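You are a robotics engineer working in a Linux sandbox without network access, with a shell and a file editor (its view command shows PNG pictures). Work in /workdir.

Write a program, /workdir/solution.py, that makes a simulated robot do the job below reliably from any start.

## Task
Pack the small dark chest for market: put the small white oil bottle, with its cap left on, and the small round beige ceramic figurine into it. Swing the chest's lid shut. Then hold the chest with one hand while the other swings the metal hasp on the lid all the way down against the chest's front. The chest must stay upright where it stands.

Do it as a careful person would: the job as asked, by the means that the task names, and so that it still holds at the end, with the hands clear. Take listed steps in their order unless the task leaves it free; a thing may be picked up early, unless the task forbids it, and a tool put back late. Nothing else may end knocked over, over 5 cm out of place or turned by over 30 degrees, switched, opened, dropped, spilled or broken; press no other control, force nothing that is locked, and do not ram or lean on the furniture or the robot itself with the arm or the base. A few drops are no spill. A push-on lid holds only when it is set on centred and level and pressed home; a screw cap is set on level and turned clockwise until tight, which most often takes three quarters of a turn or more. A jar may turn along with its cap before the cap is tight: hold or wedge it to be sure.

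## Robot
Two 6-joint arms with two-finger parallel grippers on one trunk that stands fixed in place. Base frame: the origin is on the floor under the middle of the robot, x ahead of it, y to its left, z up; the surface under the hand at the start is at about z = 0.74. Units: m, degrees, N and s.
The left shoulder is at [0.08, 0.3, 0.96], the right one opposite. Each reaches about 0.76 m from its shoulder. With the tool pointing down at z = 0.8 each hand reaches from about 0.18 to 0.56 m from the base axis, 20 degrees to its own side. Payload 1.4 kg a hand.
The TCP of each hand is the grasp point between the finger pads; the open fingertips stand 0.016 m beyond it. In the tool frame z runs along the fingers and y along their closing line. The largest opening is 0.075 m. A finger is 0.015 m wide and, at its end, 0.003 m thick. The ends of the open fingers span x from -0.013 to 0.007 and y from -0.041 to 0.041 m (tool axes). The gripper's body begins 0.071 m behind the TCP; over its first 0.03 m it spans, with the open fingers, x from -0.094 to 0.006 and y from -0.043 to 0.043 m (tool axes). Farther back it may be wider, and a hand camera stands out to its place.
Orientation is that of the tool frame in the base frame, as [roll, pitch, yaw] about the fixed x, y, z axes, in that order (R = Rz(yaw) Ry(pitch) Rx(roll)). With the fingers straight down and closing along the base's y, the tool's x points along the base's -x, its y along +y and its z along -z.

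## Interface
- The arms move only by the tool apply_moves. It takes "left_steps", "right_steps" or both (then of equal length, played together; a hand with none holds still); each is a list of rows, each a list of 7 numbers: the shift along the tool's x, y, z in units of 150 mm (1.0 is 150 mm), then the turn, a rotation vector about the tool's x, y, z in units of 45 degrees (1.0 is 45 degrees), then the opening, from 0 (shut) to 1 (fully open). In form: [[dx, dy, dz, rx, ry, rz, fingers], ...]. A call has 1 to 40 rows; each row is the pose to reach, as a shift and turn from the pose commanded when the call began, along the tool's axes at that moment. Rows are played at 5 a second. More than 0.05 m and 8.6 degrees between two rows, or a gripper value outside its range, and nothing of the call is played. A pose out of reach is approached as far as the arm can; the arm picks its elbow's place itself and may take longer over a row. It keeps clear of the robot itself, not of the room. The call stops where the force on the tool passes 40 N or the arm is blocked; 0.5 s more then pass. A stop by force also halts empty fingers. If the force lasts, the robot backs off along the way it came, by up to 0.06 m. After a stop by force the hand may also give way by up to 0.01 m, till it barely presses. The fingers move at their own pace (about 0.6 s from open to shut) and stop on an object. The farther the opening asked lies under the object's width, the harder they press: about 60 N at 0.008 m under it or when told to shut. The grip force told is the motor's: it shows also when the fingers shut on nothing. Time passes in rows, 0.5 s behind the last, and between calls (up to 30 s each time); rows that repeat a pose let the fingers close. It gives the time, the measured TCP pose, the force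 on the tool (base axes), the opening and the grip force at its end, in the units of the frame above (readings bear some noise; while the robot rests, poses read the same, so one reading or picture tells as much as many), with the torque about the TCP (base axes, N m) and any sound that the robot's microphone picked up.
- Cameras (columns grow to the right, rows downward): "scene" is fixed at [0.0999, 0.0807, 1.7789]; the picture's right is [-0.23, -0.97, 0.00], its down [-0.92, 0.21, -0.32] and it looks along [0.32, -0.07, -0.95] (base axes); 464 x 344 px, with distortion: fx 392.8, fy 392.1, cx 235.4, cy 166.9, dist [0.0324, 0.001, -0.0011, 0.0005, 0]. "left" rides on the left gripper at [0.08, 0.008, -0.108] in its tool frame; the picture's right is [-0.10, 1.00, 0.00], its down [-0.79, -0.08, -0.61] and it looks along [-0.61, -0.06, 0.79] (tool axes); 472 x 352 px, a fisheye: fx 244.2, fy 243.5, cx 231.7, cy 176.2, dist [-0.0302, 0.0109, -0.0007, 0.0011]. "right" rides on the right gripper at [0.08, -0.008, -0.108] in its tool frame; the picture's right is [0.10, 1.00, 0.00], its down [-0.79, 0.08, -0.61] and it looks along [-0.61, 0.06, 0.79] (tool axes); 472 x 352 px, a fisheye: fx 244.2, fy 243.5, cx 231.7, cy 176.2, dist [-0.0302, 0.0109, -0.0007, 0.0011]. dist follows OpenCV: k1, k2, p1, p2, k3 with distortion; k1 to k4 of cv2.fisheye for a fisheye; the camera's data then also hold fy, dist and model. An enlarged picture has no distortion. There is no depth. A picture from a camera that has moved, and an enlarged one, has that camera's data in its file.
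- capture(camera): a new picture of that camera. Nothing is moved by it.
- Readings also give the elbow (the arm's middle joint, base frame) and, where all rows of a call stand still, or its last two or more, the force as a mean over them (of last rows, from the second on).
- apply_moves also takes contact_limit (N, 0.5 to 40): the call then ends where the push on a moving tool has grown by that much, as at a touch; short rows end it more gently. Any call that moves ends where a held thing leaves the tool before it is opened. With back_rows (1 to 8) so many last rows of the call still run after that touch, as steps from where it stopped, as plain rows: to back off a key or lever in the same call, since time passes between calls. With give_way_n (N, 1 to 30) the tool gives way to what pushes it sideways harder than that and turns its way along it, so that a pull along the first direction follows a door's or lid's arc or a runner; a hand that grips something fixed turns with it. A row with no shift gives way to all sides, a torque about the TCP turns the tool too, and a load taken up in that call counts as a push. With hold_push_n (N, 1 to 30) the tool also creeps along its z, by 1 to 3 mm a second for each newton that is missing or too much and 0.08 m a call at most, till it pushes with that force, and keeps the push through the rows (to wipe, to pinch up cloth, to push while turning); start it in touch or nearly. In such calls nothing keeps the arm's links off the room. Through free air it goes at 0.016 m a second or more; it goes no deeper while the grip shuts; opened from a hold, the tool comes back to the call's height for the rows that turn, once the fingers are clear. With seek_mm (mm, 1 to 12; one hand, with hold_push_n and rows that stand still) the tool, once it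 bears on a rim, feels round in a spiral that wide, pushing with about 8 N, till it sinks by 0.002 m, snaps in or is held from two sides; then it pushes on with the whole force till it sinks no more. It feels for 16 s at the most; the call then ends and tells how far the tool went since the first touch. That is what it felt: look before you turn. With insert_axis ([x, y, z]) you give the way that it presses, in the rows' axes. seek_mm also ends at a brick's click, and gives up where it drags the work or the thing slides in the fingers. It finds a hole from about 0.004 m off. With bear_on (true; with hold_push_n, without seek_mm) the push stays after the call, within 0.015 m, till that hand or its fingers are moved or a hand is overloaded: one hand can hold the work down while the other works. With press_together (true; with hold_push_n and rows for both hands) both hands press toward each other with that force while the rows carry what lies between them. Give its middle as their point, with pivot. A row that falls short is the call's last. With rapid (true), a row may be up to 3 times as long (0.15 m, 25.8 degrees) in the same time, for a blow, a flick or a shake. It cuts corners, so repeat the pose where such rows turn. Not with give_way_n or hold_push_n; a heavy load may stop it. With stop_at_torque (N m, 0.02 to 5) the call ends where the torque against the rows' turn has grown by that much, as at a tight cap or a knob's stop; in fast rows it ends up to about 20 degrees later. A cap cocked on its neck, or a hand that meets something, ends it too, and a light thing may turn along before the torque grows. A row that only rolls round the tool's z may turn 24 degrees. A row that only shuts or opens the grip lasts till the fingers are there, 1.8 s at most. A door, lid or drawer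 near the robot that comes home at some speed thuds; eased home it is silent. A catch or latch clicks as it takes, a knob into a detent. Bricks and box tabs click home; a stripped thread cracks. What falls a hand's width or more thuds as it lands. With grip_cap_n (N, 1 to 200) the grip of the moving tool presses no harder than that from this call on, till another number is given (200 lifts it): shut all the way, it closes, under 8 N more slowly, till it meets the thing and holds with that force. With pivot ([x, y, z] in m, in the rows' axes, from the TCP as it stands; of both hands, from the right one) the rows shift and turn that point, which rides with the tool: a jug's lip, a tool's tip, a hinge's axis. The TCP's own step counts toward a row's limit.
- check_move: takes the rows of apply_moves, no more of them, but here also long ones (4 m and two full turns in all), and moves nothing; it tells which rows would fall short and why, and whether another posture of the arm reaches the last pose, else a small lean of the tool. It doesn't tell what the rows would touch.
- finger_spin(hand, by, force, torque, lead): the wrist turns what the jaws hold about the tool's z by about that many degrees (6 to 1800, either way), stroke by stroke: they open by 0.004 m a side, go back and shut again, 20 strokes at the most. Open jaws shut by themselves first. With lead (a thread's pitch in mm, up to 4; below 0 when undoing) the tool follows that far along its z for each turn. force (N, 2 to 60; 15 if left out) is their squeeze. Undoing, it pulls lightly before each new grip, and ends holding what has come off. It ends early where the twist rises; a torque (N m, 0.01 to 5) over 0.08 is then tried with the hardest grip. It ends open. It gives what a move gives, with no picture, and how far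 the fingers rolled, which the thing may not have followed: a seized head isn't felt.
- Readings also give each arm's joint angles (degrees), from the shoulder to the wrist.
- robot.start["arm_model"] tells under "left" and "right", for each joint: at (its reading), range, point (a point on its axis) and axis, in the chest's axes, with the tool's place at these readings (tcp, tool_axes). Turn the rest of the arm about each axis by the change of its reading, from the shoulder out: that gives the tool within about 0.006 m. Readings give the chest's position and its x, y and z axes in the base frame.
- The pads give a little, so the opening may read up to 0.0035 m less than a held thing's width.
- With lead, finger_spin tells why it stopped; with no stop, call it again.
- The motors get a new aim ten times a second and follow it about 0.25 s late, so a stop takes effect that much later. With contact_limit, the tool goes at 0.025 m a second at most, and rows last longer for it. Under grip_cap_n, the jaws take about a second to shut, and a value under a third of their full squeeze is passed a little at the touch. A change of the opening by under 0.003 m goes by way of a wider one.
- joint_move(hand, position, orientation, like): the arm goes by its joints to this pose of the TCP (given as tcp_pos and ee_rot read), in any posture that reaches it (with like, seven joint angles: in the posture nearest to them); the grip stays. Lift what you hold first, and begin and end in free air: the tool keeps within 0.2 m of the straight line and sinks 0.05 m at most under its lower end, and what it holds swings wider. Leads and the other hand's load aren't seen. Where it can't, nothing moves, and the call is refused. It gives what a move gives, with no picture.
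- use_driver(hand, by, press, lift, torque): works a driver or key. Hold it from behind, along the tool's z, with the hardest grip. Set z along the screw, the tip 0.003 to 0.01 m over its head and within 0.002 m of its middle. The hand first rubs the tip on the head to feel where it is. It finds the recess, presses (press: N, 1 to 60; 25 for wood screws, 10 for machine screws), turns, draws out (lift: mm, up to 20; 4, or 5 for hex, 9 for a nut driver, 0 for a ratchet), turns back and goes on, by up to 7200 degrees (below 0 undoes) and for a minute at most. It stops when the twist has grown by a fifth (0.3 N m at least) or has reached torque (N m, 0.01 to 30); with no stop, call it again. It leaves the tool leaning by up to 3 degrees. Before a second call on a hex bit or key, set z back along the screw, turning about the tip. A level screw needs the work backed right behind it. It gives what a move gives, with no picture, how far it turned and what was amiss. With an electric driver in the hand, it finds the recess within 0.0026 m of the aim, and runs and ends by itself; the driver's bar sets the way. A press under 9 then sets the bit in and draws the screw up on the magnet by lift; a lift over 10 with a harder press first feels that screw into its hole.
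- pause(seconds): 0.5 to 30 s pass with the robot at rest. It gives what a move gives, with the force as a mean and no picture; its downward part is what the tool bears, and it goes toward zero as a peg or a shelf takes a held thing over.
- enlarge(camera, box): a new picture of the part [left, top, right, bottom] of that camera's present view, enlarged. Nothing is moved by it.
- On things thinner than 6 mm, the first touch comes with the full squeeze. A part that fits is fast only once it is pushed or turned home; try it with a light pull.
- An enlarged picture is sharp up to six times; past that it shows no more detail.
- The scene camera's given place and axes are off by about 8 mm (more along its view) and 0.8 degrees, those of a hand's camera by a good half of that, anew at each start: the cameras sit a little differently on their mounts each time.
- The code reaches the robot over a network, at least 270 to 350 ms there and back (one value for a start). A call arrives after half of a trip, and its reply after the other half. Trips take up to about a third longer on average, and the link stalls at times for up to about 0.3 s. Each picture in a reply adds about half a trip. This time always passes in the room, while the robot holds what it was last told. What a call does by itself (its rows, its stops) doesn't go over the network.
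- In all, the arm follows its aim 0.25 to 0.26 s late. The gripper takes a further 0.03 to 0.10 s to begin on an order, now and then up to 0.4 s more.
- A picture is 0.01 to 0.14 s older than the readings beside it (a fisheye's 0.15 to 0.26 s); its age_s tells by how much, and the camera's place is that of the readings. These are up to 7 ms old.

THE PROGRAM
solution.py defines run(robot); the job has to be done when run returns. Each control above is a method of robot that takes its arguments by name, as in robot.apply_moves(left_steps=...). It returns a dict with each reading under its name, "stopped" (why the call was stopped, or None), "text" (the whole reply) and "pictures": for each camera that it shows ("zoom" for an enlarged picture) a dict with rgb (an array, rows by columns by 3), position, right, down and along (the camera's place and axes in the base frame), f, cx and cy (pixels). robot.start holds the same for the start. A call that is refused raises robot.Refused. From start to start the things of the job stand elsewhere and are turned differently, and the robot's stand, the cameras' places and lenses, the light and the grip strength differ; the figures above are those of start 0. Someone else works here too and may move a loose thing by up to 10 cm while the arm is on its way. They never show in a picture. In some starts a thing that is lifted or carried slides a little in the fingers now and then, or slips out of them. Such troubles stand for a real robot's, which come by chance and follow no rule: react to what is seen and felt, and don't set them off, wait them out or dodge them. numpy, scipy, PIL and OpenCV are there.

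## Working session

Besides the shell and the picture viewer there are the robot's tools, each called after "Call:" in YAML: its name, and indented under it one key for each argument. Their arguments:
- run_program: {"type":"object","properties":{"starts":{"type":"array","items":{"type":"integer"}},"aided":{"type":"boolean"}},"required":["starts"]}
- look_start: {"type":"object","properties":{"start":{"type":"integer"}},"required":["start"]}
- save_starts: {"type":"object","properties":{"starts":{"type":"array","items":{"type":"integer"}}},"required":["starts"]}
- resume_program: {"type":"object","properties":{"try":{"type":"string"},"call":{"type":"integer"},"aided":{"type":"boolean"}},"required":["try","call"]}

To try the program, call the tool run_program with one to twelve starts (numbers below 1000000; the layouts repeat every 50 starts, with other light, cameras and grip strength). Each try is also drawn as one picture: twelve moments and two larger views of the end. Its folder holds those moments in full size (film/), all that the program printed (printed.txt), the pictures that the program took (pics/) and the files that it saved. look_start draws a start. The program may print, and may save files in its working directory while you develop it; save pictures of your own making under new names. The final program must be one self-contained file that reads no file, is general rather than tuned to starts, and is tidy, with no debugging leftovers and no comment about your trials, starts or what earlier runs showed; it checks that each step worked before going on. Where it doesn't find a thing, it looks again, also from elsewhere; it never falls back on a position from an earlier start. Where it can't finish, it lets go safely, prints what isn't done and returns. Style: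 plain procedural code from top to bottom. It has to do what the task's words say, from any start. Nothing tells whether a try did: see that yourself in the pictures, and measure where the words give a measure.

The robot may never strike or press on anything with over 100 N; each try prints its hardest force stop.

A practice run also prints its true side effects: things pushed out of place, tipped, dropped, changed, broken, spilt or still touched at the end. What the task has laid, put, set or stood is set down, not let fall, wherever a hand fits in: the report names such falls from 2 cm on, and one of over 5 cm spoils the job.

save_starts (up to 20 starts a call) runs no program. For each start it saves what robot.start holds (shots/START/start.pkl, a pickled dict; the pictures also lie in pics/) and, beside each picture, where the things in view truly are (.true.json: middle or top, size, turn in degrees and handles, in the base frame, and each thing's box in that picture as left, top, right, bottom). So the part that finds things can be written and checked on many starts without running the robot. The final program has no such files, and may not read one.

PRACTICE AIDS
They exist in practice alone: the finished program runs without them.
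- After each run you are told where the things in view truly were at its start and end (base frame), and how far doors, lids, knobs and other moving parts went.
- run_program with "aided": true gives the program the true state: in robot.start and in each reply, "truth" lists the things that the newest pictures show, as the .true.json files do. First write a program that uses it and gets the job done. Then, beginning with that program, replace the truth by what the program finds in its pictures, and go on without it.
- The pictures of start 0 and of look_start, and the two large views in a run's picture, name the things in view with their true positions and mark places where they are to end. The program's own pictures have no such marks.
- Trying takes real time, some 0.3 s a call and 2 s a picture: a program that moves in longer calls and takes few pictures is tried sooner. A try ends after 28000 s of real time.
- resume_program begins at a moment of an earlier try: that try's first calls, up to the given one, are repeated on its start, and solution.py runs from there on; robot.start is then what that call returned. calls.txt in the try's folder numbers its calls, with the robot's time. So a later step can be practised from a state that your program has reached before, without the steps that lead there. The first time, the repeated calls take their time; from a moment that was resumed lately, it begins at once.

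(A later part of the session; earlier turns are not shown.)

```bash
cd /workdir && sed -n 900,1390p solution.py
```

```text
    best = np.inf, None
    for spot, extra in ((thing.spot, 0), (thing.spot * [1, -1.3], 0.04)):
        for heading, lean in product((0, -5, 5, -10, 10, *range(20, 91, 14), *range(-20, -91, -14)), (0, -4, 4, -8, 8, -12, 12)):
            axes = yaw(heading) @ turn([0, -lean, 0]) @ upright
            middle = axes @ out_of(held, [0, 0, thing.height / 2])
            position = np.array([*spot - middle[:2], FLOOR - (body @ axes.T)[:, 2].min()])
            way_in = [chain(rig.chest, (position + height * UP, axes)) for height in (0.01, 0.08)]
            cost = extra + 0.0006 * abs(lean) + 0.02 * (lean / thing.most_lean) ** 4 + strain(rig, hand, way_in[0]) + 0.3 * strain(rig, hand, way_in[1])
            if cost < best[0]:
                wrist = into(rig.chest, wrist_points(hand, chain(rig.chest, (position, axes))))
                placed = np.vstack([out_of((position, axes), points), wrist]) + shifts[:, None]
                falls = [np.maximum(overlap(rig, placed, margin, thing), 0) for margin in (0.0025, 0.006)]
                costs = cost + 0.7 * falls[0] + 0.3 * falls[1] + 0.3 * np.linalg.norm(shifts, axis=1)
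                choice = costs.argmin()
                if costs[choice] < best[0]:
                    best = costs[choice], chain(rig.chest, (position + shifts[choice] + falls[0][choice] * UP, axes))
    return best


def crowding(rig, hand, pose, points, thing):
    """A cost for how close the wrist and these points of the tool come to the table, the chest or the other thing."""
    placed = into(rig.chest, np.vstack([out_of(pose, points), wrist_points(hand, pose)]))
    return sum(cost * (overlap(rig, placed, margin, thing) > 0) for margin, cost in ((0.004, 0.5), (0.012, 0.02), (0.025, 0.005)))


def outward(hand, point):
    return heading_of(point - ARM_BASE * [1, SIDE[hand], 1])


def plan_set_down(rig, hand, thing, held, near):
    """The tool's pose in which a thing held like this stands on the table, near a point or where it first stood, with a cost.

    Where the hand cannot stand it up, it is laid crosswise to the arm: from there it can.
    """
    body = out_of(held, np.vstack(thing_parts(thing))[::2])
    points = np.vstack([hand_points(thing.grip_width + CLEARANCE), body])
    slant = np.degrees(np.arctan2(-held[1][0, 2], -held[1][2, 2]))
    spots = [near[:2] + shift for shift in ((0, 0), (0.02, 0.045), (0.02, -0.045))] + [rig.first_seen[thing.name][:2]]
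    best = np.inf, None
    for lean, spot, swing in product((0, 8, thing.most_lean, thing.lying[0]), spots, range(-105, 106, 15)):
        cost = 0.1 * np.linalg.norm(spot - near[:2]) + (0.001 * lean + 0.00005 * abs(swing) if lean < 45 else 0.15 + 0.001 * abs(abs(swing) - 90))
        if cost < best[0]:
            axes = aim(outward(hand, np.append(spot, 0)) + swing, slant - lean * np.sign(slant))
            middle = axes @ out_of(held, [0, 0, thing.height / 2])
            pose = np.array([*spot - middle[:2], TABLE - (body @ axes.T)[:, 2].min()]), axes
            cost += strain(rig, hand, pose)
            if cost < best[0]:
                best = min(best, (cost + crowding(rig, hand, shifted(pose, 0.002 * UP), points, thing), pose), key=lambda option: option[0])
    return best


def grip_on(thing, place, heading, tilt):
    """The tool's pose for a grip, given in the thing's frame; on a lying thing it is raised for the fingertips to clear the table."""
    axes = place[1] @ aim(heading, tilt)
    grip = out_of(place, [0, 0, thing.grip_height]) - axes @ PADS, axes
    lowest = (out_of(grip, hand_points(thing.grip_width + CLEARANCE)) - above_table(thing, place))[:, 2].min()
    return shifted(grip, np.clip(TABLE + 0.003 - lowest, 0, 0.008) * UP)


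def plan_grip(rig, thing, place, hands):
    """The hand and the pose with which the thing is best picked up: to go into the chest if it stands, else to be stood up.

    A hand that keeps missing it gives way to the other.
    """
    points = hand_points(thing.grip_width + CLEARANCE)
    middle, hover = out_of(place, [0, 0, thing.height / 2]), above_table(thing, place)
    options = []
    for hand, tilt in product(hands, range(25, 56, 5) if is_upright(place) else (62, 70, 78, 86, 100, 115, 130, -50, -60, -70, -85)):
        if is_upright(place):
            later, _ = plan_release(rig, hand, thing, seen_from(grip_on(thing, place, 0, tilt), place), thing.grip_width)
            headings = [(outward(hand, middle) + swing, 0.00005 * abs(swing)) for swing in range(-75, 76, 15)]
        else:
            later, _ = plan_set_down(rig, hand, thing, seen_from(grip_on(thing, place, 180 * (tilt < 0), tilt), place), middle)
            headings = [(180 * (tilt < 0) + lean, 0.001 * abs(lean)) for lean in range(-24, 25, 8)]
        for heading, cost in headings:
            grip = grip_on(thing, place, heading, tilt)
            cost += later + strain(rig, hand, grip) + crowding(rig, hand, shifted(grip, -hover), points, thing)
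            if cost < 0.5:
                options.append((cost + 0.005 * rig.misses[hand] ** 3, hand, grip))
    if not options:
        raise Setback(f"no hand can get at the {thing.name}")
    cost, hand, grip = min(options, key=lambda option: option[0])  # DEV
    note('plan grip', thing.name, hand, cost, joints_for(hand, grip), heading_of(grip[1][:, 2]), np.degrees(np.arccos(-grip[1][2, 2])))  # DEV
    return min(options, key=lambda option: option[0])[1:]


def easiest(rig, hand, path_for, headings, tilts):
    """Of the paths for these headings (turned towards the other arm) and tilts, the one that suits the arm best; earlier ones are preferred."""
    options = []
    for rank, heading in enumerate(headings):
        for order, tilt in enumerate(tilts):
            path = [chain(rig.chest, pose) for pose in path_for(SIDE[hand], aim(-SIDE[hand] * heading, tilt))]
            options.append((max(strain(rig, hand, pose) for pose in path) + 0.004 * (rank + order), path))
    return min(options, key=lambda option: option[0])


def pushing_lid(side, axes):
    """Shut fingers reach behind the lid's side edge and push it over."""
    points = [out_of(lid_frame(angle), [-0.075, WIDTH * side, 0.036]) for angle in LID_ANGLES]
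    points[0] = points[0] + [0.028, 0, 0]
    return [(point - axes @ [0, 0, -0.012], axes) for point in points]


def lowering_lid(side, axes):
    """Shut fingers, laid flat under the raised hasp, go ahead of the pushed lid, take its weight and let it down."""
    axes = axes @ yaw(-90 * side)
    angles = [*np.minimum(LID_ANGLES - 9, 70), *range(40, -11, -5)]
    points = [out_of(hasp_frame(angle, HASP_OPEN), [0.002, 0, -0.038]) for angle in angles]
    return [(point - axes @ [-0.017, -0.005 * side, 0.004], axes) for point in points + [points[-1] + [0, 0.06 * side, 0]]]


def holding_chest(side, axes):
    """Open fingers over the chest's top back corner: one lies against the back wall, the other on the lid."""
    axes = min((axes @ yaw(roll) for roll in range(-90, 91, 2)), key=lambda rolled: abs(rolled[:, 0] @ unit(np.array([-0.038, 0, 0.065]))))
    fingers = sorted((finger_points(FULL_OPENING, finger) @ axes.T for finger in (1, -1)), key=lambda points: points[:, 2].mean())
    position = np.array([DEPTH, side * (WIDTH - 0.025), RIM]) - fingers[0][np.argmin(side * fingers[0][:, 1])]
    along, above = np.array(LID_SECTION).T
    for _ in range(2):
        lower, upper = (points[abs(points[:, 1]) < WIDTH] for points in (fingers[0] + position, fingers[1] + position))
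        position[0] += DEPTH - lower[:, 0].min()
        position[2] += (RIM + 0.001 + np.interp(DEPTH - upper[:, 0], along, above) - upper[:, 2]).max()
    return [(position + shift, axes) for shift in ([0.025, 0.06 * side, 0.025], [0.02, 0, 0.02], [-0.002, 0, 0], [-0.003, 0, -0.015])]


def swinging_hasp(side, axes):
    """Shut fingers come down on the hasp's end, lead it most of the way round its pivot and draw back out of its slot."""
    points = [out_of(hasp_frame(0, angle), [-0.003, 0, -0.038]) for angle in range(125, 34, -15)]
    points = [points[0] + 0.035 * UP, *points, points[-1] + [-0.012, 0, 0.018], points[-1] + [-0.04, 0, 0.02]]
    return [(point - axes @ TIP, axes) for point in points]


def pressing_hasp(side, axes):
    """The fingers' slanted edge takes the hasp's lip the rest of the way, against the chest's front."""
    *lips, home = (out_of(hasp_frame(0, angle), [-HASP_LIP, 0, -HASP_LENGTH]) for angle in (45, 30, 15, 0))
    return [(point - axes @ [-0.017, 0, 0.004], axes) for point in (home + [-0.047, 0, 0.006], *lips, home)]


def plan_closing(rig, front, back):
    """The cost and the paths for shutting the lid and the hasp with one hand in front of the chest and the other at its back."""
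    plans = {"push": easiest(rig, back, pushing_lid, (65, 75, 55, 45), (70, 80, 60, 90, 50)),
             "hold": easiest(rig, back, holding_chest, (70, 80, 60, 50, 40), (80, 90, 70, 60)),
             "lower": easiest(rig, front, lowering_lid, (48, 56, 40, 64), (85, 77, 70)),
             "swing": easiest(rig, front, swinging_hasp, (35, 25, 45, 55, 65), (58, 50, 66, 42)),
             "press": easiest(rig, front, pressing_hasp, (35, 25, 45, 55, 65), (55, 62, 70, 50))}
    return SimpleNamespace(cost=sum(cost for cost, _ in plans.values()), front=front, back=back,
                           costs={name: round(float(cost), 3) for name, (cost, _) in plans.items()},  # DEV
                           **{name: path for name, (_, path) in plans.items()})


# ---------------------------------------------------------------- the job

def get_ready(rig):
    """Clear the scene camera's view, find the chest, learn how the hands' cameras sit and find the two things."""
    move(rig, {hand: [shifted(true_pose(rig, hand), (TABLE + 0.2 - true_pose(rig, hand)[0][2]) * UP), rest_pose(hand)] for hand in SIDE})
    find_chest(rig)
    for hand in SIDE:
        calibrate(rig, hand)
    for thing in (BOTTLE, FIGURINE):
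        find_thing(rig, thing)


def pick_up(rig, thing, place):
    hand, grip = plan_grip(rig, thing, place, SIDE)
    rig.opening[hand] = thing.grip_width + CLEARANCE
    rig.misses[hand] += 1
    move(rig, {hand: route(rig, hand, within_reach(rig, hand, shifted(grip, 0.1 * UP)), 0.2)})
    sight_chest(rig, hand)
    mark = out_of(place, thing.mark[1] * UP)
    guesses = [pose for pose in resting_poses(thing, lambda height: [*mark[:2], TABLE + height]) if apart(pose, place)[1] < 35]
    place = sight_thing(rig, hand, thing, [shifted(pose, height * UP) for height in (0, -0.025, 0.025) for pose in guesses], 0.045, 0.008, (2, 2, 8))
    if place is None:
        raise Setback(f"the {thing.name} is no longer where it was seen")
    hover = above_table(thing, place)
    rig.drift[hand] = shifted(rig.drift[hand], -hover)
    place = at_rest(thing, shifted(place, -hover))
    rig.seen[thing.name] = thing, place
    _, grip = plan_grip(rig, thing, place, [hand])
    for height in (0.035, 0.0):
        go(rig, hand, [shifted(grip, height * UP)], CARRY)
        seen = sight_thing(rig, hand, thing, [place], 0.015, 0.006, 2)
        if seen is None:
            raise Setback(f"the {thing.name} is no longer where it was seen")
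        grip, place = shifted(grip, out_of(seen, [0, 0, thing.grip_height]) - out_of(place, [0, 0, thing.grip_height])), seen
    go(rig, hand, [grip], SLOW, 0.002)
    held = seen_from(true_pose(rig, hand), place)
    width = set_fingers(rig, hand, 0.0, grip_cap_n=GRIP_FORCE)
    note('gripped', width, held[0] * 1000, held[1][:, 2])  # DEV
    if abs(width - thing.grip_width) > 0.009:
        set_fingers(rig, hand, thing.grip_width + CLEARANCE)
        raise Setback(f"the fingers closed to {1000 * width:.0f} mm, which does not fit the {thing.name}")
    rig.load = SimpleNamespace(hand=hand, thing=thing, pose=shifted(held, [0, -out_of(held, [0, 0, thing.grip_height])[1], 0]))
    rig.lifted.add(thing.name)
    move(rig, {hand: [shifted(grip, 0.03 * UP)]}, SLOW)
    check_load(rig)
    rig.misses = dict.fromkeys(SIDE, 0)


def check_load(rig):
    """Make sure that the fingers still hold their thing, and see how it now sits in them."""
    load = rig.load
    if rig.reading[load.hand + "_opening"] < 0.004:
        rig.load = None
        raise Setback(f"the {load.thing.name} has slipped out of the fingers")
    tool = true_pose(rig, load.hand)
    seen = sight_thing(rig, load.hand, load.thing, [chain(tool, load.pose)], 0.008, 0.006, 2.5)
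    if seen is not None:
        note('held', (seen_from(tool, seen)[0] - load.pose[0]) * 1000, seen_from(tool, seen)[1][:, 2], rig.reading[load.hand + "_opening"])  # DEV
        load.pose = seen_from(tool, seen)


def let_go(rig, opening):
    """Open the fingers and take the hand straight up and away."""
    load, tool = rig.load, true_pose(rig, rig.load.hand)
    rig.seen[load.thing.name], rig.load = (load.thing, chain(tool, load.pose)), None
    note('letgo', load.thing.name)  # DEV
    set_fingers(rig, load.hand, opening)
    move(rig, {load.hand: [shifted(tool, 0.1 * UP)]}, 0.01)
    sight_chest(rig, load.hand)  # DEV
    rest(rig, load.hand)


def set_down(rig):
    """Put the held thing back on the table, upright if the hand can."""
    hand, thing = rig.load.hand, rig.load.thing
    near = out_of(rig.seen[thing.name][1], thing.height / 2 * UP)
    _, release = plan_set_down(rig, hand, thing, rig.load.pose, near)
    height = 0.11 if apart(true_pose(rig, hand), release)[0] < 0.11 else 0.24
    move(rig, {hand: route(rig, hand, shifted(release, 0.03 * UP), height)}, CARRY)
    sight_chest(rig, hand)
    check_load(rig)
    cost, release = plan_set_down(rig, hand, thing, rig.load.pose, near)  # DEV
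    note('set down', cost, chain(release, rig.load.pose)[0] * 1000, chain(release, rig.load.pose)[1][:, 2], joints_for(hand, release))  # DEV
    _, release = plan_set_down(rig, hand, thing, rig.load.pose, near)
    go(rig, hand, route(rig, hand, shifted(release, 0.02 * UP), true_pose(rig, hand)[0][2] - TABLE), 0.01)
    go(rig, hand, [shifted(release, -0.003 * UP)], 0.003)
    let_go(rig, thing.grip_width + CLEARANCE)


def put_in(rig):
    hand, thing = rig.load.hand, rig.load.thing
    width = rig.reading[hand + "_opening"]
    _, release = plan_release(rig, hand, thing, rig.load.pose, width)
    base = chain(release, rig.load.pose)[0][2] - TABLE
    above = within_reach(rig, hand, shifted(release, (RIM + 0.045 - base) * UP), rig.load.pose[0])
    move(rig, {hand: route(rig, hand, above, above[0][2] - TABLE)}, CARRY)
    must_sight_chest(rig, hand)
    settle(rig, hand, within_reach(rig, hand, shifted(release, (RIM + 0.03 - base) * UP), rig.load.pose[0]), 0.01)
    check_load(rig)
    _, release = plan_release(rig, hand, thing, rig.load.pose, width)
    note('release', into(rig.chest, chain(release, rig.load.pose)[0]) * 1000, heading_of(release[1][:, 2]), np.degrees(np.arccos(-release[1][2, 2])))  # DEV
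    for height in (RIM + 0.012 - base, 0.08):
        settle(rig, hand, within_reach(rig, hand, shifted(release, height * UP), rig.load.pose[0]), 0.01, 0.003)
    for height in (0.04, 0.012):
        go(rig, hand, [shifted(release, height * UP)], 0.01, 0.003)
        sight_chest(rig, hand)
    go(rig, hand, [release], SLOW, 0.003)
    sight_chest(rig, hand)  # DEV
    let_go(rig, rig.reading[hand + "_opening"] + RELEASE)


def pack(rig, thing):
    """Go on until the thing is seen in the chest; one that has fallen over is stood up first."""
    for _ in range(5):
        if rig.load is None:
            find_chest(rig)
            place = find_thing(rig, thing)
            if is_inside(rig, thing, place):
                return
            pick_up(rig, thing, place)
        if is_upright(rig.seen[thing.name][1]):
            put_in(rig)
        else:
            set_down(rig)
    raise Setback(f"the {thing.name} is not in the chest")


def choose_roles(rig):
    plan = min((plan_closing(rig, *hands) for hands in (("right", "left"), ("left", "right"))), key=lambda plan: plan.cost)
    note('roles', plan.front, plan.costs)  # DEV
    return plan


def along_chest(rig, pose, shift):
    return shifted(pose, rig.chest[1] @ shift)


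def shut_lid(rig):
    find_chest(rig)
    if rig.lid == 0:
        return
    plan = choose_roles(rig)
    front, back = plan.front, plan.back
    for hand, first, shifts in ((back, plan.push[0], ([0.01, 0.1 * SIDE[back], 0.02], [0.01, 0.04 * SIDE[back], 0.0])),
                                (front, plan.lower[0], ([-0.06, 0.03 * SIDE[front], 0.0],))):
        rig.opening[hand] = 0.0
        for shift in shifts:
            staging = within_reach(rig, hand, along_chest(rig, first, shift))
            move(rig, {hand: route(rig, hand, staging, 0.2) if shift is shifts[0] else [staging]})
            must_sight_chest(rig, hand)
        go(rig, hand, [first], CARRY)
    move(rig, {back: plan.push[1:], front: plan.lower[1:len(plan.push)]}, SLOW)
    move(rig, {back: [along_chest(rig, plan.push[-1], [0.02, 0.1 * SIDE[back], 0.02])]})
    move(rig, {front: plan.lower[len(plan.push):-5]}, SLOW)
    move(rig, {front: plan.lower[-5:-2]}, CREEP)
    move(rig, {front: plan.lower[-2:]}, CARRY)
    for hand in SIDE:
        rest(rig, hand)
    find_chest(rig)
    if rig.lid:
        raise Setback("the lid is still open")


def bear_on(rig, hand, pose, direction, depths, give):
    """Move on from a pose step by step, until the chest is felt to hold the hand back by give."""
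    for depth in depths:
        move(rig, {hand: [shifted(pose, depth * direction)]}, SLOW)
        note('bear', hand, depth * 1000, (true_pose(rig, hand)[0] - pose[0] - depth * direction) * 1000, np.array(rig.reading[hand + "_wrist_force"]))  # DEV
        if depth - (true_pose(rig, hand)[0] - pose[0]) @ direction > give:
            return True
    return False


def take_hold(rig, hand, path):
    """Lay the open fingers over the chest's corner, bear down on it and close them lightly."""
    go(rig, hand, path[2:3], SLOW)
    if not bear_on(rig, hand, path[3], -UP, (0.0, 0.008, 0.016, 0.024), 0.01):
        raise Setback(f"the {hand} hand does not come to bear on the chest")
    set_fingers(rig, hand, HOLD_OPENING, grip_cap_n=HOLD_FORCE)
    note('squeeze', rig.reading[hand + "_opening"], rig.reading[hand + "_finger_force"], (true_pose(rig, hand)[0] - path[3][0]) * 1000, np.array(rig.reading[hand + "_wrist_force"]))  # DEV


def leave_hold(rig, hand, path):
    """Open the fingers and go back the way they came."""
    set_fingers(rig, hand, FULL_OPENING)
    move(rig, {hand: path[1::-1]}, CARRY)


def lead_hasp(rig, hand, swing, press):
    """Swing the hasp down and press it against the front, a little more firmly at each new try."""
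    move(rig, {hand: swing[1:-2]}, SLOW)
    halt('swung')  # DEV
    move(rig, {hand: swing[-2:]}, SLOW)
    go(rig, hand, press[:1], CARRY)
    sight_chest(rig, hand)
    move(rig, {hand: press[:-1]}, 0.004)
    bear_on(rig, hand, press[-1], rig.chest[1][:, 0], np.arange(-0.003, 0.01, 0.002), 0.003 + 0.001 * rig.misses[hand])
    rig.misses[hand] += 1
    move(rig, {hand: press[:1]}, CARRY)


def swing_hasp(rig):
    find_chest(rig)
    plan = choose_roles(rig)
    front, back = plan.front, plan.back
    rig.opening = {front: 0.0, back: FULL_OPENING}
    move(rig, {back: route(rig, back, plan.hold[0], 0.22)})
    must_sight_chest(rig, back)
    try:
        settle(rig, back, plan.hold[1])
        move(rig, {front: route(rig, front, within_reach(rig, front, along_chest(rig, plan.swing[0], [-0.03, 0, 0])), 0.22)})
        must_sight_chest(rig, front)
        settle(rig, front, plan.swing[0])
        take_hold(rig, back, plan.hold)
        lead_hasp(rig, front, plan.swing, plan.press)
    finally:
        leave_hold(rig, back, plan.hold)
    for hand in SIDE:
        rest(rig, hand)
    find_chest(rig)
    if not hasp_looks_down(rig):
        raise Setback("the hasp still stands off the chest's front")


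def back_off(rig):
    """After a setback, take the hands up and out of the way; one that carries something stays high near the chest."""
    for hand in SIDE:
        tool = true_pose(rig, hand)
        if rig.load and rig.load.hand == hand:
            move(rig, {hand: [within_reach(rig, hand, shifted(tool, (TABLE + 0.25 - tool[0][2]) * UP))]}, CARRY)
        elif rig.chest is not None:
            if tool[1][2, 2] > -0.6 and strain(rig, hand, chain(tool, (-0.04 * UP, np.eye(3)))) < 0.5:
                move(rig, {hand: [chain(tool, (-0.04 * UP, np.eye(3)))]}, CARRY)
            rest(rig, hand)
        start_afresh(rig, hand)


def give_up(rig):
    """Set down whatever is held and take the hands away."""
    for step in (back_off, set_down, back_off):
        try:
            if rig.load or step is back_off:
                step(rig)
        except (Setback, rig.robot.Refused) as setback:
            print(f"letting go: {setback}")


def run(robot):
    robot = watched(robot)  # DEV
    rig = SimpleNamespace(robot=robot, reading=robot.start, chest=None, lid=LID_OPEN, seen={}, first_seen={}, lifted=set(), load=None,
                          command={hand: read_pose(robot.start, hand) for hand in SIDE},
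                          opening=dict.fromkeys(SIDE, FULL_OPENING), misses=dict.fromkeys(SIDE, 0),
                          drift={hand: (np.zeros(3), np.eye(3)) for hand in SIDE},
                          mount={camera: (np.zeros(3), np.eye(3)) for camera in (*SIDE, "scene")})
    robot.rig = rig  # DEV
    steps = [("finding the things", get_ready, ()), ("packing the bottle", pack, (BOTTLE,)), ("packing the figurine", pack, (FIGURINE,)),
             ("shutting the lid", shut_lid, ()), ("swinging the hasp down", swing_hasp, ())]
    for number, (name, step, arguments) in enumerate(steps):
        note('=====', name)  # DEV
        for attempt in range(ATTEMPTS):
            try:
                if attempt:
                    back_off(rig)
                step(rig, *arguments)
                break
            except (Setback, robot.Refused) as setback:
                print(f"{name}: {setback}")
                note('!!!!!', name, str(setback))  # DEV
        else:
            give_up(rig)
            print("Not done:", ", ".join(name for name, _, _ in steps[number:]))
            return
    print("Done.")


import pickle, time
DEV = SimpleNamespace(n=0, shown=0, log=[], state=None, t=0.0)
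def fmt(a):
    if isinstance(a, (tuple, list)): return '(' + ' '.join(fmt(x) for x in a) + ')'
    if isinstance(a, np.ndarray): return '[' + ' '.join(('%.1f' if abs(a).max() > 2 else '%.3f') % x for x in a.ravel()) + ']'
    if isinstance(a, (float, np.floating)): return '%.3g' % a
    return str(a)
HALT = None
class Halt(Exception): pass
def halt(name):
    if name == HALT: raise Halt
def note(*a):
    open('notes.txt', 'a').write('%d t%.0f ' % (DEV.n, DEV.t) + ' '.join(fmt(x) for x in a) + '\n')
def show(pic, outline, pose, hidden):
    im = (255 * (pic['rgb'] / 255.) ** .65).astype('uint8')
    if hidden is not None: im[hidden, 0] = np.minimum(255, im[hidden, 0].astype(int) + 30)
    if pose is not None:
        for p in draw_outline(pic, outline, pose, hidden)[1]: cv2.circle(im, tuple(np.round(p * 8).astype(int)), 7, (0, 255, 0), -1, cv2.LINE_AA, 3)
    cv2.putText(im, str(DEV.n), (4, 20), 0, .7, (255, 255, 0), 2)
    cv2.imwrite('v%03d.jpg' % DEV.n, im[..., ::-1])
_sight_thing = sight_thing
def sight_thing(rig, *a, **k):
    pickle.dump((DEV.n + 1, a, k), open('sights.pkl', 'ab'))
    return _sight_thing(rig, *a, **k)
class watched:
    def __init__(s, robot):
        s.rb = robot; s.start = robot.start; s.Refused = robot.Refused; s.rig = None; s.T = {}; s.last = {}
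        s.keep('start', {}, robot.start)
    def keep(s, name, k, r):
        state = None if s.rig is None else {a: b for a, b in vars(s.rig).items() if a not in ('robot', 'reading')}
        pickle.dump((DEV.n, name, k, dict(r, pictures={}) if name == 'apply_moves' else r, state), open('log.pkl', 'ab'))
        DEV.t = r.get('time', DEV.t)
        for l in r.get('text', '').split('\n'):
            if 'heard' in l or 'out of reach' in l: note('SOUND', l[:250])
        if r.get('stopped'): note('STOP', r['stopped'])
        s.T.update({t['name']: t for t in r.get('truth', [])})
        if 'small dark chest' in s.T:
            c = s.T['small dark chest']; R = yaw(c['yaw'] + 90); C = (np.array([*c['centre'][:2], TABLE]) + R @ [0.006, 0, 0], R)
            now = {'chest': '%s yaw %s tilt %s' % (fmt(C[0] * 1000), c['yaw'] + 90, c['tilt'])}
            for n, key in (('small oil bottle', 'bottle'), ('cream hen figurine', 'fig')):
                if n in s.T: now[key] = '%s tilt %s' % (fmt(into(C, s.T[n]['centre']) * 1000), s.T[n]['tilt'])
            for n in ('chest lid', 'chest hasp'):
                if n in s.T: now[n[6:]] = str(s.T[n]['now'])
            new = {a: b for a, b in now.items() if s.last.get(a) != b}; s.last = now
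            if new: note('      TRUTH', *[a + ' ' + b for a, b in new.items()])
    def __getattr__(s, name):
        def call(**k):
            r = getattr(s.rb, name)(**k); DEV.n += 1; s.keep(name, k, r)
            return r
        return call
def finish(rig, first, retry=True):
    steps = [("packing the bottle", pack, (BOTTLE,)), ("packing the figurine", pack, (FIGURINE,)), ("shutting the lid", shut_lid, ()), ("swinging the hasp down", swing_hasp, ())]
    for name, step, arguments in steps[first:]:
        note('=====', name)
        for attempt in range(ATTEMPTS):
            try:
                if attempt or retry: retry = False; back_off(rig)
                step(rig, *arguments)
                break
            except (Setback, rig.robot.Refused) as setback:
                print(f"{name}: {setback}"); note('!!!!!', name, str(setback))
        else:
            give_up(rig); print('Not done'); return
    print('Done.')
```

Call:
run_program:
  starts: [136,139,106,108,110,112,125,126]
  aided: true

```text
start 136: the program ran to its end; ended at 312 s after 131 calls; force stops 0; side effects: none; picture: runs/042_start136/film.png
truly, at the start (base frame, m): cream hen figurine middle [0.469, 0.29, 0.777], turned -166.0 degrees; small dark chest middle [0.38, 0.133, 0.807], turned -80.0 degrees; small oil bottle middle [0.382, -0.073, 0.781], turned -90.0 degrees; chest lid middle [0.463, 0.147, 0.922], turned to 100.0 degrees (shut 0.0, open 100.0); chest hasp middle [0.484, 0.151, 1.0], turned to 120.0 degrees (shut 0.0, open 120.0); wire bow middle [0.598, 0.3, 0.75], turned -90.0 degrees; lid middle [0.382, -0.073, 0.818], turned -90.0 degrees; marker pen middle [0.58, -0.173, 0.749], turned -82.0 degrees; top wax paper sheet middle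 [0.664, -0.593, 0.741]; middle wax paper sheet middle [0.663, -0.595, 0.741]; bottom wax paper sheet middle [0.662, -0.597, 0.74]; second fondant slice middle [0.4, 0.735, 0.784], turned -90.0 degrees; front end fondant slice middle [0.36, 0.735, 0.784], turned -90.0 degrees; third fondant slice middle [0.44, 0.735, 0.784], turned -90.0 degrees
truly, at the end (base frame, m): small dark chest middle [0.375, 0.135, 0.807], turned -80.0 degrees; chest lid middle [0.381, 0.136, 0.896], turned to -0.0 degrees (shut 0.0, open 100.0); chest hasp middle [0.326, 0.126, 0.854], turned to -0.0 degrees (shut 0.0, open 120.0); front end fondant slice middle [0.36, 0.735, 0.784], turned -90.0 degrees; second fondant slice middle [0.4, 0.735, 0.784], turned -90.0 degrees; kitchen scale middle [0.39, -0.735, 0.749], turned -90.0 degrees; third fondant slice middle [0.44, 0.735, 0.784], turned -90.0 degrees; green plastic board middle [0.44, 0.735, 0.746], turned -90.0 degrees; rear end fondant slice middle [0.48, 0.735, 0.784], turned -90.0 degrees
truly, parts that move: chest lid turns from 0 (shut) to 100 (open) degrees: 100 at the start, -0 to 100 on the way, -0 at the end; chest hasp turns from 0 (shut) to 120 (open) degrees: 120 at the start, -0 to 120 on the way, -0 at the end; taped carton front flap turns from 0 (shut) to 150 (open) degrees: -0 at the start, -0 to -0 on the way, -0 at the end
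Done.

start 139: the program ran to its end; ended at 471 s after 211 calls; force stops 0; side effects: none; picture: runs/042_start139/film.png
truly, at the start (base frame, m): cream hen figurine middle [0.448, 0.245, 0.777], turned 124.0 degrees; small dark chest middle [0.528, 0.05, 0.807], turned -90.0 degrees; small oil bottle middle [0.494, -0.12, 0.781], turned -90.0 degrees; chest lid middle [0.612, 0.05, 0.922], turned to 100.0 degrees (shut 0.0, open 100.0); chest hasp middle [0.634, 0.05, 1.0], turned to 120.0 degrees (shut 0.0, open 120.0); lid middle [0.494, -0.12, 0.818], turned -90.0 degrees; wire bow middle [0.648, 0.35, 0.75], turned -90.0 degrees; marker pen middle [0.692, -0.22, 0.749], turned -82.0 degrees; kitchen scale middle [0.44, -0.685, 0.749], turned -90.0 degrees; top wax paper sheet middle [0.714, -0.543, 0.741]; middle wax paper sheet middle [0.713, -0.545, 0.741]; bottom wax paper sheet middle [0.712, -0.547, 0.74]
truly, at the end (base frame, m): small dark chest middle [0.526, 0.049, 0.807], turned -89.0 degrees; chest lid middle [0.532, 0.049, 0.896], turned to -0.0 degrees (shut 0.0, open 100.0); chest hasp middle [0.477, 0.048, 0.854], turned to -0.0 degrees (shut 0.0, open 120.0); kitchen scale tare button middle [0.364, -0.74, 0.759], slid to -0.0 (shut 0.0, open 0.002); kitchen scale middle [0.44, -0.685, 0.749], turned -90.0 degrees; green plastic board middle [0.49, 0.785, 0.746], turned -90.0 degrees
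truly, parts that move: chest lid turns from 0 (shut) to 100 (open) degrees: 100 at the start, -0 to 100 on the way, -0 at the end; chest hasp turns from 0 (shut) to 120 (open) degrees: 120 at the start, -0 to 120 on the way, -0 at the end; kitchen scale tare button slides from 0 (shut) to 2 (open) mm: -0 at the start, -0 to -0 on the way, -0 at the end; opened carton front flap turns from 0 (shut) to 150 (open) degrees: -0 at the start, -0 to -0 on the way, -0 at the end; opened carton left flap turns from 0 (shut) to 150 (open) degrees: -0 at the start, -0 to -0 on the way, -0 at the end; taped carton front flap turns from 0 (shut) to 150 (open) degrees: -0 at the start, -0 to -0 on the way, -0 at the end; opened carton right flap turns from 0 (shut) to 150 (open) degrees: -0 at the start, -0 to -0 on the way, -0 at the end; opened carton torn flap turns from 0 (shut) to 150 (open) degrees: -0 at the start, -0 to -0 on the way, -0 at the end
packing the figurine: a move ended early: stopped in row 7 (left hand): the held thing left the tool; the commanded pose is now the measured one
Done.

start 106: the program ran to its end; ended at 324 s after 143 calls; force stops 0; side effects: none; picture: runs/042_start106/film.png
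truly, at the start (base frame, m): cream hen figurine middle [0.628, 0.117, 0.777], turned -89.0 degrees; small dark chest middle [0.431, 0.038, 0.807], turned -132.0 degrees; small oil bottle middle [0.384, -0.086, 0.781], turned -135.0 degrees; chest lid middle [0.493, -0.019, 0.922], turned to 100.0 degrees (shut 0.0, open 100.0); chest hasp middle [0.509, -0.034, 1.0], turned to 120.0 degrees (shut 0.0, open 120.0); marker pen middle [0.453, -0.296, 0.749], turned -127.0 degrees; lid middle [0.384, -0.086, 0.818], turned -135.0 degrees; opened carton front flap middle [0.569, -0.545, 0.985], turned to -0.0 degrees (shut 0.0, open 150.0); opened carton left flap middle [0.636, -0.521, 0.989], turned to -0.0 degrees (shut 0.0, open 150.0); opened fondant carton middle [0.643, -0.612, 0.863], turned -132.0 degrees; top wax paper sheet middle [0.227, -0.641, 0.741]; opened carton right flap middle [0.6, -0.66, 0.989], turned to -0.0 degrees (shut 0.0, open 150.0)
truly, at the end (base frame, m): small dark chest middle [0.434, 0.042, 0.807], turned -133.0 degrees; chest lid middle [0.438, 0.038, 0.896], turned to -0.0 degrees (shut 0.0, open 100.0); chest hasp middle [0.398, 0.076, 0.854], turned to -0.0 degrees (shut 0.0, open 120.0); top wax paper sheet middle [0.227, -0.641, 0.741]; middle wax paper sheet middle [0.225, -0.642, 0.741]; bottom wax paper sheet middle [0.223, -0.643, 0.74]; yellow-ended wooden block middle [0.21, -0.807, 0.797], turned -180.0 degrees; opened carton front flap middle [0.569, -0.545, 0.985], turned to -0.0 degrees (shut 0.0, open 150.0); plain wooden block middle [0.202, -0.82, 0.759], turned 178.0 degrees; kitchen scale middle [-0.067, -0.548, 0.749], turned -135.0 degrees; marker pen middle [0.453, -0.296, 0.749], turned -127.0 degrees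; opened carton right flap middle [0.6, -0.66, 0.989], turned to -0.0 degrees (shut 0.0, open 150.0); opened carton left flap middle [0.636, -0.521, 0.989], turned to -0.0 degrees (shut 0.0, open 150.0); opened fondant carton middle [0.643, -0.612, 0.863], turned -132.0 degrees
truly, parts that move: chest lid turns from 0 (shut) to 100 (open) degrees: 100 at the start, -0 to 100 on the way, -0 at the end; chest hasp turns from 0 (shut) to 120 (open) degrees: 120 at the start, -0 to 120 on the way, -0 at the end; opened carton front flap turns from 0 (shut) to 150 (open) degrees: -0 at the start, -0 to -0 on the way, -0 at the end; opened carton left flap turns from 0 (shut) to 150 (open) degrees: -0 at the start, -0 to -0 on the way, -0 at the end; opened carton right flap turns from 0 (shut) to 150 (open) degrees: -0 at the start, -0 to -0 on the way, -0 at the end
Done.

start 108: the program ran to its end; ended at 350 s after 145 calls; force stops 0; side effects: none; picture: runs/042_start108/film.png
truly, at the start (base frame, m): cream hen figurine middle [0.372, 0.395, 0.777], turned -140.0 degrees; small dark chest middle [0.404, 0.137, 0.807], turned -97.0 degrees; small oil bottle middle [0.382, -0.019, 0.781], turned -90.0 degrees; chest lid middle [0.488, 0.127, 0.922], turned to 100.0 degrees (shut 0.0, open 100.0); chest hasp middle [0.509, 0.124, 1.0], turned to 120.0 degrees (shut 0.0, open 120.0); wire bow middle [0.598, 0.35, 0.75], turned -90.0 degrees; lid middle [0.382, -0.019, 0.818], turned -90.0 degrees; marker pen middle [0.58, -0.119, 0.749], turned -82.0 degrees; top wax paper sheet middle [0.664, -0.543, 0.741]; middle wax paper sheet middle [0.663, -0.545, 0.741]; bottom wax paper sheet middle [0.662, -0.547, 0.74]; kitchen scale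 middle [0.39, -0.685, 0.749], turned -90.0 degrees
truly, at the end (base frame, m): small dark chest middle [0.399, 0.136, 0.807], turned -97.0 degrees; chest lid middle [0.404, 0.135, 0.896], turned to -0.0 degrees (shut 0.0, open 100.0); chest hasp middle [0.349, 0.142, 0.854], turned to -0.0 degrees (shut 0.0, open 120.0); kitchen scale tare button middle [0.314, -0.74, 0.759], slid to -0.0 (shut 0.0, open 0.002); kitchen scale middle [0.39, -0.685, 0.749], turned -90.0 degrees; front end fondant slice middle [0.36, 0.785, 0.784], turned -90.0 degrees; second fondant slice middle [0.4, 0.785, 0.784], turned -90.0 degrees; third fondant slice middle [0.44, 0.785, 0.784], turned -90.0 degrees; green plastic board middle [0.44, 0.785, 0.746], turned -90.0 degrees; rear end fondant slice middle [0.48, 0.785, 0.784], turned -90.0 degrees; wire bow middle [0.598, 0.35, 0.75], turned -90.0 degrees
truly, parts that move: chest lid turns from 0 (shut) to 100 (open) degrees: 100 at the start, -0 to 100 on the way, -0 at the end; chest hasp turns from 0 (shut) to 120 (open) degrees: 120 at the start, -0 to 120 on the way, -0 at the end; opened carton front flap turns from 0 (shut) to 150 (open) degrees: -0 at the start, -0 to -0 on the way, -0 at the end; opened carton left flap turns from 0 (shut) to 150 (open) degrees: -0 at the start, -0 to -0 on the way, -0 at the end; kitchen scale tare button slides from 0 (shut) to 2 (open) mm: -0 at the start, -0 to -0 on the way, -0 at the end
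packing the figurine: the figurine is no longer where it was seen
Done.

start 110: the program ran to its end; ended at 339 s after 148 calls; force stops 0; side effects: none; picture: runs/042_start110/film.png
truly, at the start (base frame, m): cream hen figurine middle [0.394, 0.194, 0.777], turned -7.0 degrees; small dark chest middle [0.505, 0.045, 0.807], turned -78.0 degrees; small oil bottle middle [0.482, -0.083, 0.781], turned -90.0 degrees; chest lid middle [0.588, 0.062, 0.922], turned to 100.0 degrees (shut 0.0, open 100.0); chest hasp middle [0.609, 0.066, 1.0], turned to 120.0 degrees (shut 0.0, open 120.0); lid middle [0.482, -0.083, 0.818], turned -90.0 degrees; wire bow middle [0.698, 0.25, 0.75], turned -90.0 degrees; marker pen middle [0.68, -0.183, 0.749], turned -82.0 degrees; front end fondant slice middle [0.46, 0.685, 0.784], turned -90.0 degrees; second fondant slice middle [0.5, 0.685, 0.784], turned -90.0 degrees; third fondant slice middle [0.54, 0.685, 0.784], turned -90.0 degrees; green plastic board middle [0.54, 0.685, 0.746], turned -90.0 degrees; rear end fondant slice middle [0.58, 0.685, 0.784], turned -90.0 degrees
truly, at the end (base frame, m): small dark chest middle [0.506, 0.044, 0.807], turned -78.0 degrees; chest lid middle [0.512, 0.046, 0.896], turned to -0.0 degrees (shut 0.0, open 100.0); chest hasp middle [0.457, 0.034, 0.854], turned to -0.0 degrees (shut 0.0, open 120.0); front end fondant slice middle [0.46, 0.685, 0.784], turned -90.0 degrees; second fondant slice middle [0.5, 0.685, 0.784], turned -90.0 degrees; third fondant slice middle [0.54, 0.685, 0.784], turned -90.0 degrees; kitchen scale middle [0.49, -0.785, 0.749], turned -90.0 degrees; green plastic board middle [0.54, 0.685, 0.746], turned -90.0 degrees
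truly, parts that move: chest lid turns from 0 (shut) to 100 (open) degrees: 100 at the start, -0 to 100 on the way, -0 at the end; chest hasp turns from 0 (shut) to 120 (open) degrees: 120 at the start, -0 to 120 on the way, -0 at the end; taped carton front flap turns from 0 (shut) to 150 (open) degrees: -0 at the start, -0 to -0 on the way, -0 at the end
packing the figurine: the figurine is no longer where it was seen
Done.

start 112: the program ran to its end; ended at 423 s after 178 calls; force stops 0; side effects: none; picture: runs/042_start112/film.png
truly, at the start (base frame, m): cream hen figurine middle [0.499, 0.188, 0.777], turned 166.0 degrees; small dark chest middle [0.516, -0.09, 0.807], turned -90.0 degrees; small oil bottle middle [0.482, -0.26, 0.781], turned -90.0 degrees; chest lid middle [0.6, -0.09, 0.922], turned to 100.0 degrees (shut 0.0, open 100.0); chest hasp middle [0.622, -0.09, 1.0], turned to 120.0 degrees (shut 0.0, open 120.0); lid middle [0.482, -0.26, 0.818], turned -90.0 degrees; wire bow middle [0.698, 0.25, 0.75], turned -90.0 degrees; marker pen middle [0.68, -0.36, 0.749], turned -82.0 degrees; front end fondant slice middle [0.46, 0.685, 0.784], turned -90.0 degrees; second fondant slice middle [0.5, 0.685, 0.784], turned -90.0 degrees; third fondant slice middle [0.54, 0.685, 0.784], turned -90.0 degrees; green plastic board middle [0.54, 0.685, 0.746], turned -90.0 degrees; rear end fondant slice middle [0.58, 0.685, 0.784], turned -90.0 degrees
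truly, at the end (base frame, m): small dark chest middle [0.514, -0.091, 0.807], turned -89.0 degrees; chest lid middle [0.52, -0.091, 0.896], turned to -0.0 degrees (shut 0.0, open 100.0); chest hasp middle [0.464, -0.092, 0.854], turned to -0.0 degrees (shut 0.0, open 120.0); front end fondant slice middle [0.46, 0.685, 0.784], turned -90.0 degrees; second fondant slice middle [0.5, 0.685, 0.784], turned -90.0 degrees; kitchen scale middle [0.49, -0.785, 0.749], turned -90.0 degrees; third fondant slice middle [0.54, 0.685, 0.784], turned -90.0 degrees; green plastic board middle [0.54, 0.685, 0.746], turned -90.0 degrees; rear end fondant slice middle [0.58, 0.685, 0.784], turned -90.0 degrees
truly, parts that move: chest lid turns from 0 (shut) to 100 (open) degrees: 100 at the start, -0 to 100 on the way, -0 at the end; chest hasp turns from 0 (shut) to 120 (open) degrees: 120 at the start, -0 to 120 on the way, -0 at the end; taped carton front flap turns from 0 (shut) to 150 (open) degrees: -0 at the start, -0 to -0 on the way, -0 at the end; opened carton left flap turns from 0 (shut) to 150 (open) degrees: -0 at the start, -0 to -0 on the way, -0 at the end; opened carton front flap turns from 0 (shut) to 150 (open) degrees: -0 at the start, -0 to -0 on the way, -0 at the end
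packing the figurine: a move ended early: stopped in row 8 (right hand): the held thing left the tool; the commanded pose is now the measured one
packing the figurine: a move ended early: stopped in row 6 (right hand): the held thing left the tool; the commanded pose is now the measured one
Done.

start 125: the program ran to its end; ended at 166 s after 92 calls; force stops 0; side effects: none; picture: runs/042_start125/film.png
truly, at the start (base frame, m): cream hen figurine middle [0.482, 0.36, 0.777], turned -51.0 degrees; small dark chest middle [0.468, 0.204, 0.807], turned -94.0 degrees; small oil bottle middle [0.432, 0.025, 0.781], turned -90.0 degrees; chest lid middle [0.552, 0.199, 0.922], turned to 100.0 degrees (shut 0.0, open 100.0); chest hasp middle [0.574, 0.198, 1.0], turned to 120.0 degrees (shut 0.0, open 120.0); wire bow middle [0.648, 0.35, 0.75], turned -90.0 degrees; lid middle [0.432, 0.025, 0.818], turned -90.0 degrees; marker pen middle [0.63, -0.075, 0.749], turned -82.0 degrees; kitchen scale middle [0.44, -0.685, 0.749], turned -90.0 degrees; top wax paper sheet middle [0.714, -0.543, 0.741]; middle wax paper sheet middle [0.713, -0.545, 0.741]; bottom wax paper sheet middle [0.712, -0.547, 0.74]
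truly, at the end (base frame, m): cream hen figurine middle [0.482, 0.36, 0.777], turned -51.0 degrees; small dark chest middle [0.468, 0.204, 0.807], turned -94.0 degrees; small oil bottle middle [0.432, 0.025, 0.781], turned -90.0 degrees; chest lid middle [0.552, 0.199, 0.922], turned to 100.0 degrees (shut 0.0, open 100.0); chest hasp middle [0.574, 0.198, 1.0], turned to 120.0 degrees (shut 0.0, open 120.0); kitchen scale tare button middle [0.364, -0.74, 0.759], slid to -0.0 (shut 0.0, open 0.002); kitchen scale middle [0.44, -0.685, 0.749], turned -90.0 degrees; front end fondant slice middle [0.41, 0.785, 0.784], turned -90.0 degrees; second fondant slice middle [0.45, 0.785, 0.784], turned -90.0 degrees; third fondant slice middle [0.49, 0.785, 0.784], turned -90.0 degrees; green plastic board middle [0.49, 0.785, 0.746], turned -90.0 degrees; rear end fondant slice middle [0.53, 0.785, 0.784], turned -90.0 degrees
truly, parts that move: chest lid turns from 0 (shut) to 100 (open) degrees: 100 at the start, 100 to 100 on the way, 100 at the end; chest hasp turns from 0 (shut) to 120 (open) degrees: 120 at the start, 120 to 120 on the way, 120 at the end; kitchen scale tare button slides from 0 (shut) to 2 (open) mm: -0 at the start, -0 to -0 on the way, -0 at the end
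finding the things: the chest is not to be seen
finding the things: the chest is not to be seen
finding the things: the chest is not to be seen
finding the things: the chest is not to be seen
finding the things: the chest is not to be seen
finding the things: the chest is not to be seen
finding the things: the chest is not to be seen
finding the things: the chest is not to be seen
finding the things: the chest is not to be seen
finding the things: the chest is not to be seen
Not done: finding the things, packing the bottle, packing the figurine, shutting the lid, swinging the hasp down

start 126: the program ran to its end; ended at 320 s after 134 calls; force stops 0; side effects: none; picture: runs/042_start126/film.png
truly, at the start (base frame, m): cream hen figurine middle [0.477, 0.333, 0.777], turned -2.0 degrees; small dark chest middle [0.404, 0.102, 0.807], turned -90.0 degrees; small oil bottle middle [0.432, -0.121, 0.781], turned -90.0 degrees; chest lid middle [0.488, 0.102, 0.922], turned to 100.0 degrees (shut 0.0, open 100.0); chest hasp middle [0.51, 0.102, 1.0], turned to 120.0 degrees (shut 0.0, open 120.0); lid middle [0.432, -0.121, 0.818], turned -90.0 degrees; wire bow middle [0.648, 0.25, 0.75], turned -90.0 degrees; marker pen middle [0.63, -0.221, 0.749], turned -82.0 degrees; front end fondant slice middle [0.41, 0.685, 0.784], turned -90.0 degrees; second fondant slice middle [0.45, 0.685, 0.784], turned -90.0 degrees; third fondant slice middle [0.49, 0.685, 0.784], turned -90.0 degrees; rear end fondant slice middle [0.53, 0.685, 0.784], turned -90.0 degrees; green plastic board middle [0.49, 0.685, 0.746], turned -90.0 degrees
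truly, at the end (base frame, m): small dark chest middle [0.403, 0.102, 0.807], turned -90.0 degrees; chest lid middle [0.409, 0.102, 0.896], turned to -0.0 degrees (shut 0.0, open 100.0); chest hasp middle [0.354, 0.102, 0.854], turned to -0.0 degrees (shut 0.0, open 120.0); green plastic board middle [0.49, 0.685, 0.746], turned -90.0 degrees; kitchen scale middle [0.44, -0.785, 0.749], turned -90.0 degrees
truly, parts that move: chest lid turns from 0 (shut) to 100 (open) degrees: 100 at the start, -0 to 100 on the way, -0 at the end; chest hasp turns from 0 (shut) to 120 (open) degrees: 120 at the start, -0 to 120 on the way, -0 at the end; taped carton front flap turns from 0 (shut) to 150 (open) degrees: -0 at the start, -0 to -0 on the way, -0 at the end
Done.
```

```bash
cd /workdir && head -40 runs/042_start125/notes.txt | cut -c1-260; ls runs/042_start125 runs/042_start125/pics | head -40
```

```text
0 t0       TRUTH chest [474.0 203.6 740.0] yaw -4.0 tilt 0 bottle [-29.4 -181.1 41.0] tilt 0 fig [-2.9 156.6 37.0] tilt 0 lid 100.0 hasp 120.0
0 t0 ===== finding the things
2 t3 lids ((100 0.12 16.2))
3 t3 lids ((100 0.447 54.1) (90 0.227 29.1) (80 0.231 36) (70 0.234 36.9) (0 0.229 28.4))
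3 t3 scene chest [476.5 201.6 740.0] -3.05 0.447 100
4 t3 lids ((100 0.0951 13.1))
5 t3 lids ((100 0.292 47) (90 0.301 44.5) (80 0.218 36.2) (70 0.191 29) (0 0.239 22))
5 t3 scene chest [502.0 202.5 740.0] -4.87 0.292 100
6 t3 lids ((100 0.185 30.4))
7 t3 lids ((100 0.148 23.5) (90 0.151 23.5) (80 0.154 26.2) (70 0.184 30.2) (0 0.266 23.7))
7 t3 scene chest [577.0 212.2 740.0] -61.1 0.266 0
7 t3 !!!!! finding the things the chest is not to be seen
11 t20 lids ((100 0.168 25.6))
12 t20 lids ((100 0.29 45.6) (90 0.227 38.8) (80 0.216 34.7) (70 0.26 41) (0 0.168 17.8))
12 t20 scene chest [505.6 202.8 740.0] -4.67 0.29 100
13 t20 lids ((100 0.156 23.6))
14 t20 lids ((100 0.449 55.2) (90 0.242 41.6) (80 0.222 36.6) (70 0.223 33.9) (0 0.215 20))
14 t20 scene chest [477.1 201.8 740.0] -2.88 0.449 100
15 t20 lids ((100 0.1 13.5))
16 t20 lids ((100 0.244 34) (90 0.326 54.2) (80 0.21 34.4) (70 0.234 34.8) (0 0.207 20.3))
16 t20 scene chest [514.2 203.7 740.0] -4.24 0.326 90
16 t20 !!!!! finding the things the chest is not to be seen
20 t37 lids ((100 0.0988 13.5))
21 t37 lids ((100 0.429 52.3) (90 0.471 58.9) (80 0.405 57.5) (70 0.314 39.3) (0 0.233 24.6))
21 t37 scene chest [479.1 202.3 740.0] -2.61 0.471 90
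22 t37 lids ((100 0.115 15.2))
23 t37 lids ((100 0.431 51.8) (90 0.474 59.2) (80 0.409 56.9) (70 0.251 30.7) (0 0.252 26.7))
23 t37 scene chest [478.8 202.3 740.0] -2.74 0.474 90
24 t37 lids ((100 0.128 16.6))
25 t37 lids ((100 0.281 44.2) (90 0.298 48.5) (80 0.221 35.6) (70 0.233 34.6) (0 0.216 20.1))
25 t37 scene chest [509.6 202.8 740.0] -5.36 0.298 90
25 t37 !!!!! finding the things the chest is not to be seen
29 t53 lids ((100 0.115 15.1))
30 t53 lids ((100 0.421 51.4) (90 0.484 60.1) (80 0.391 54.3) (70 0.337 43.2) (0 0.231 24.5))
30 t53 scene chest [479.3 202.4 740.0] -2.58 0.484 90
31 t53 lids ((100 0.102 14.1))
32 t53 lids ((100 0.287 47.7) (90 0.508 62.5) (80 0.2 32.8) (70 0.228 36.3) (0 0.193 21.3))
32 t53 scene chest [478.7 202.1 740.0] -2.66 0.508 90
33 t53 lids ((100 0.0944 12.6))
34 t53 lids ((100 0.277 45.2) (90 0.22 36.2) (80 0.214 35.1) (70 0.228 34) (0 0.184 19.8))
runs/042_start125:
calls.txt
film
film.png
log.pkl
notes.txt
pics
printed.txt
solution.py

runs/042_start125/pics:
000_left.json
000_left.png
000_right.json
000_right.png
000_scene.json
000_scene.png
002_scene.json
002_scene.png
003_zoom.json
003_zoom.png
004_scene.json
004_scene.png
005_zoom.json
005_zoom.png
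006_scene.json
006_scene.png
007_zoom.json
007_zoom.png
012_scene.json
012_scene.png
013_zoom.json
013_zoom.png
014_scene.json
014_scene.png
015_zoom.json
015_zoom.png
016_scene.json
016_scene.png
017_zoom.json
```

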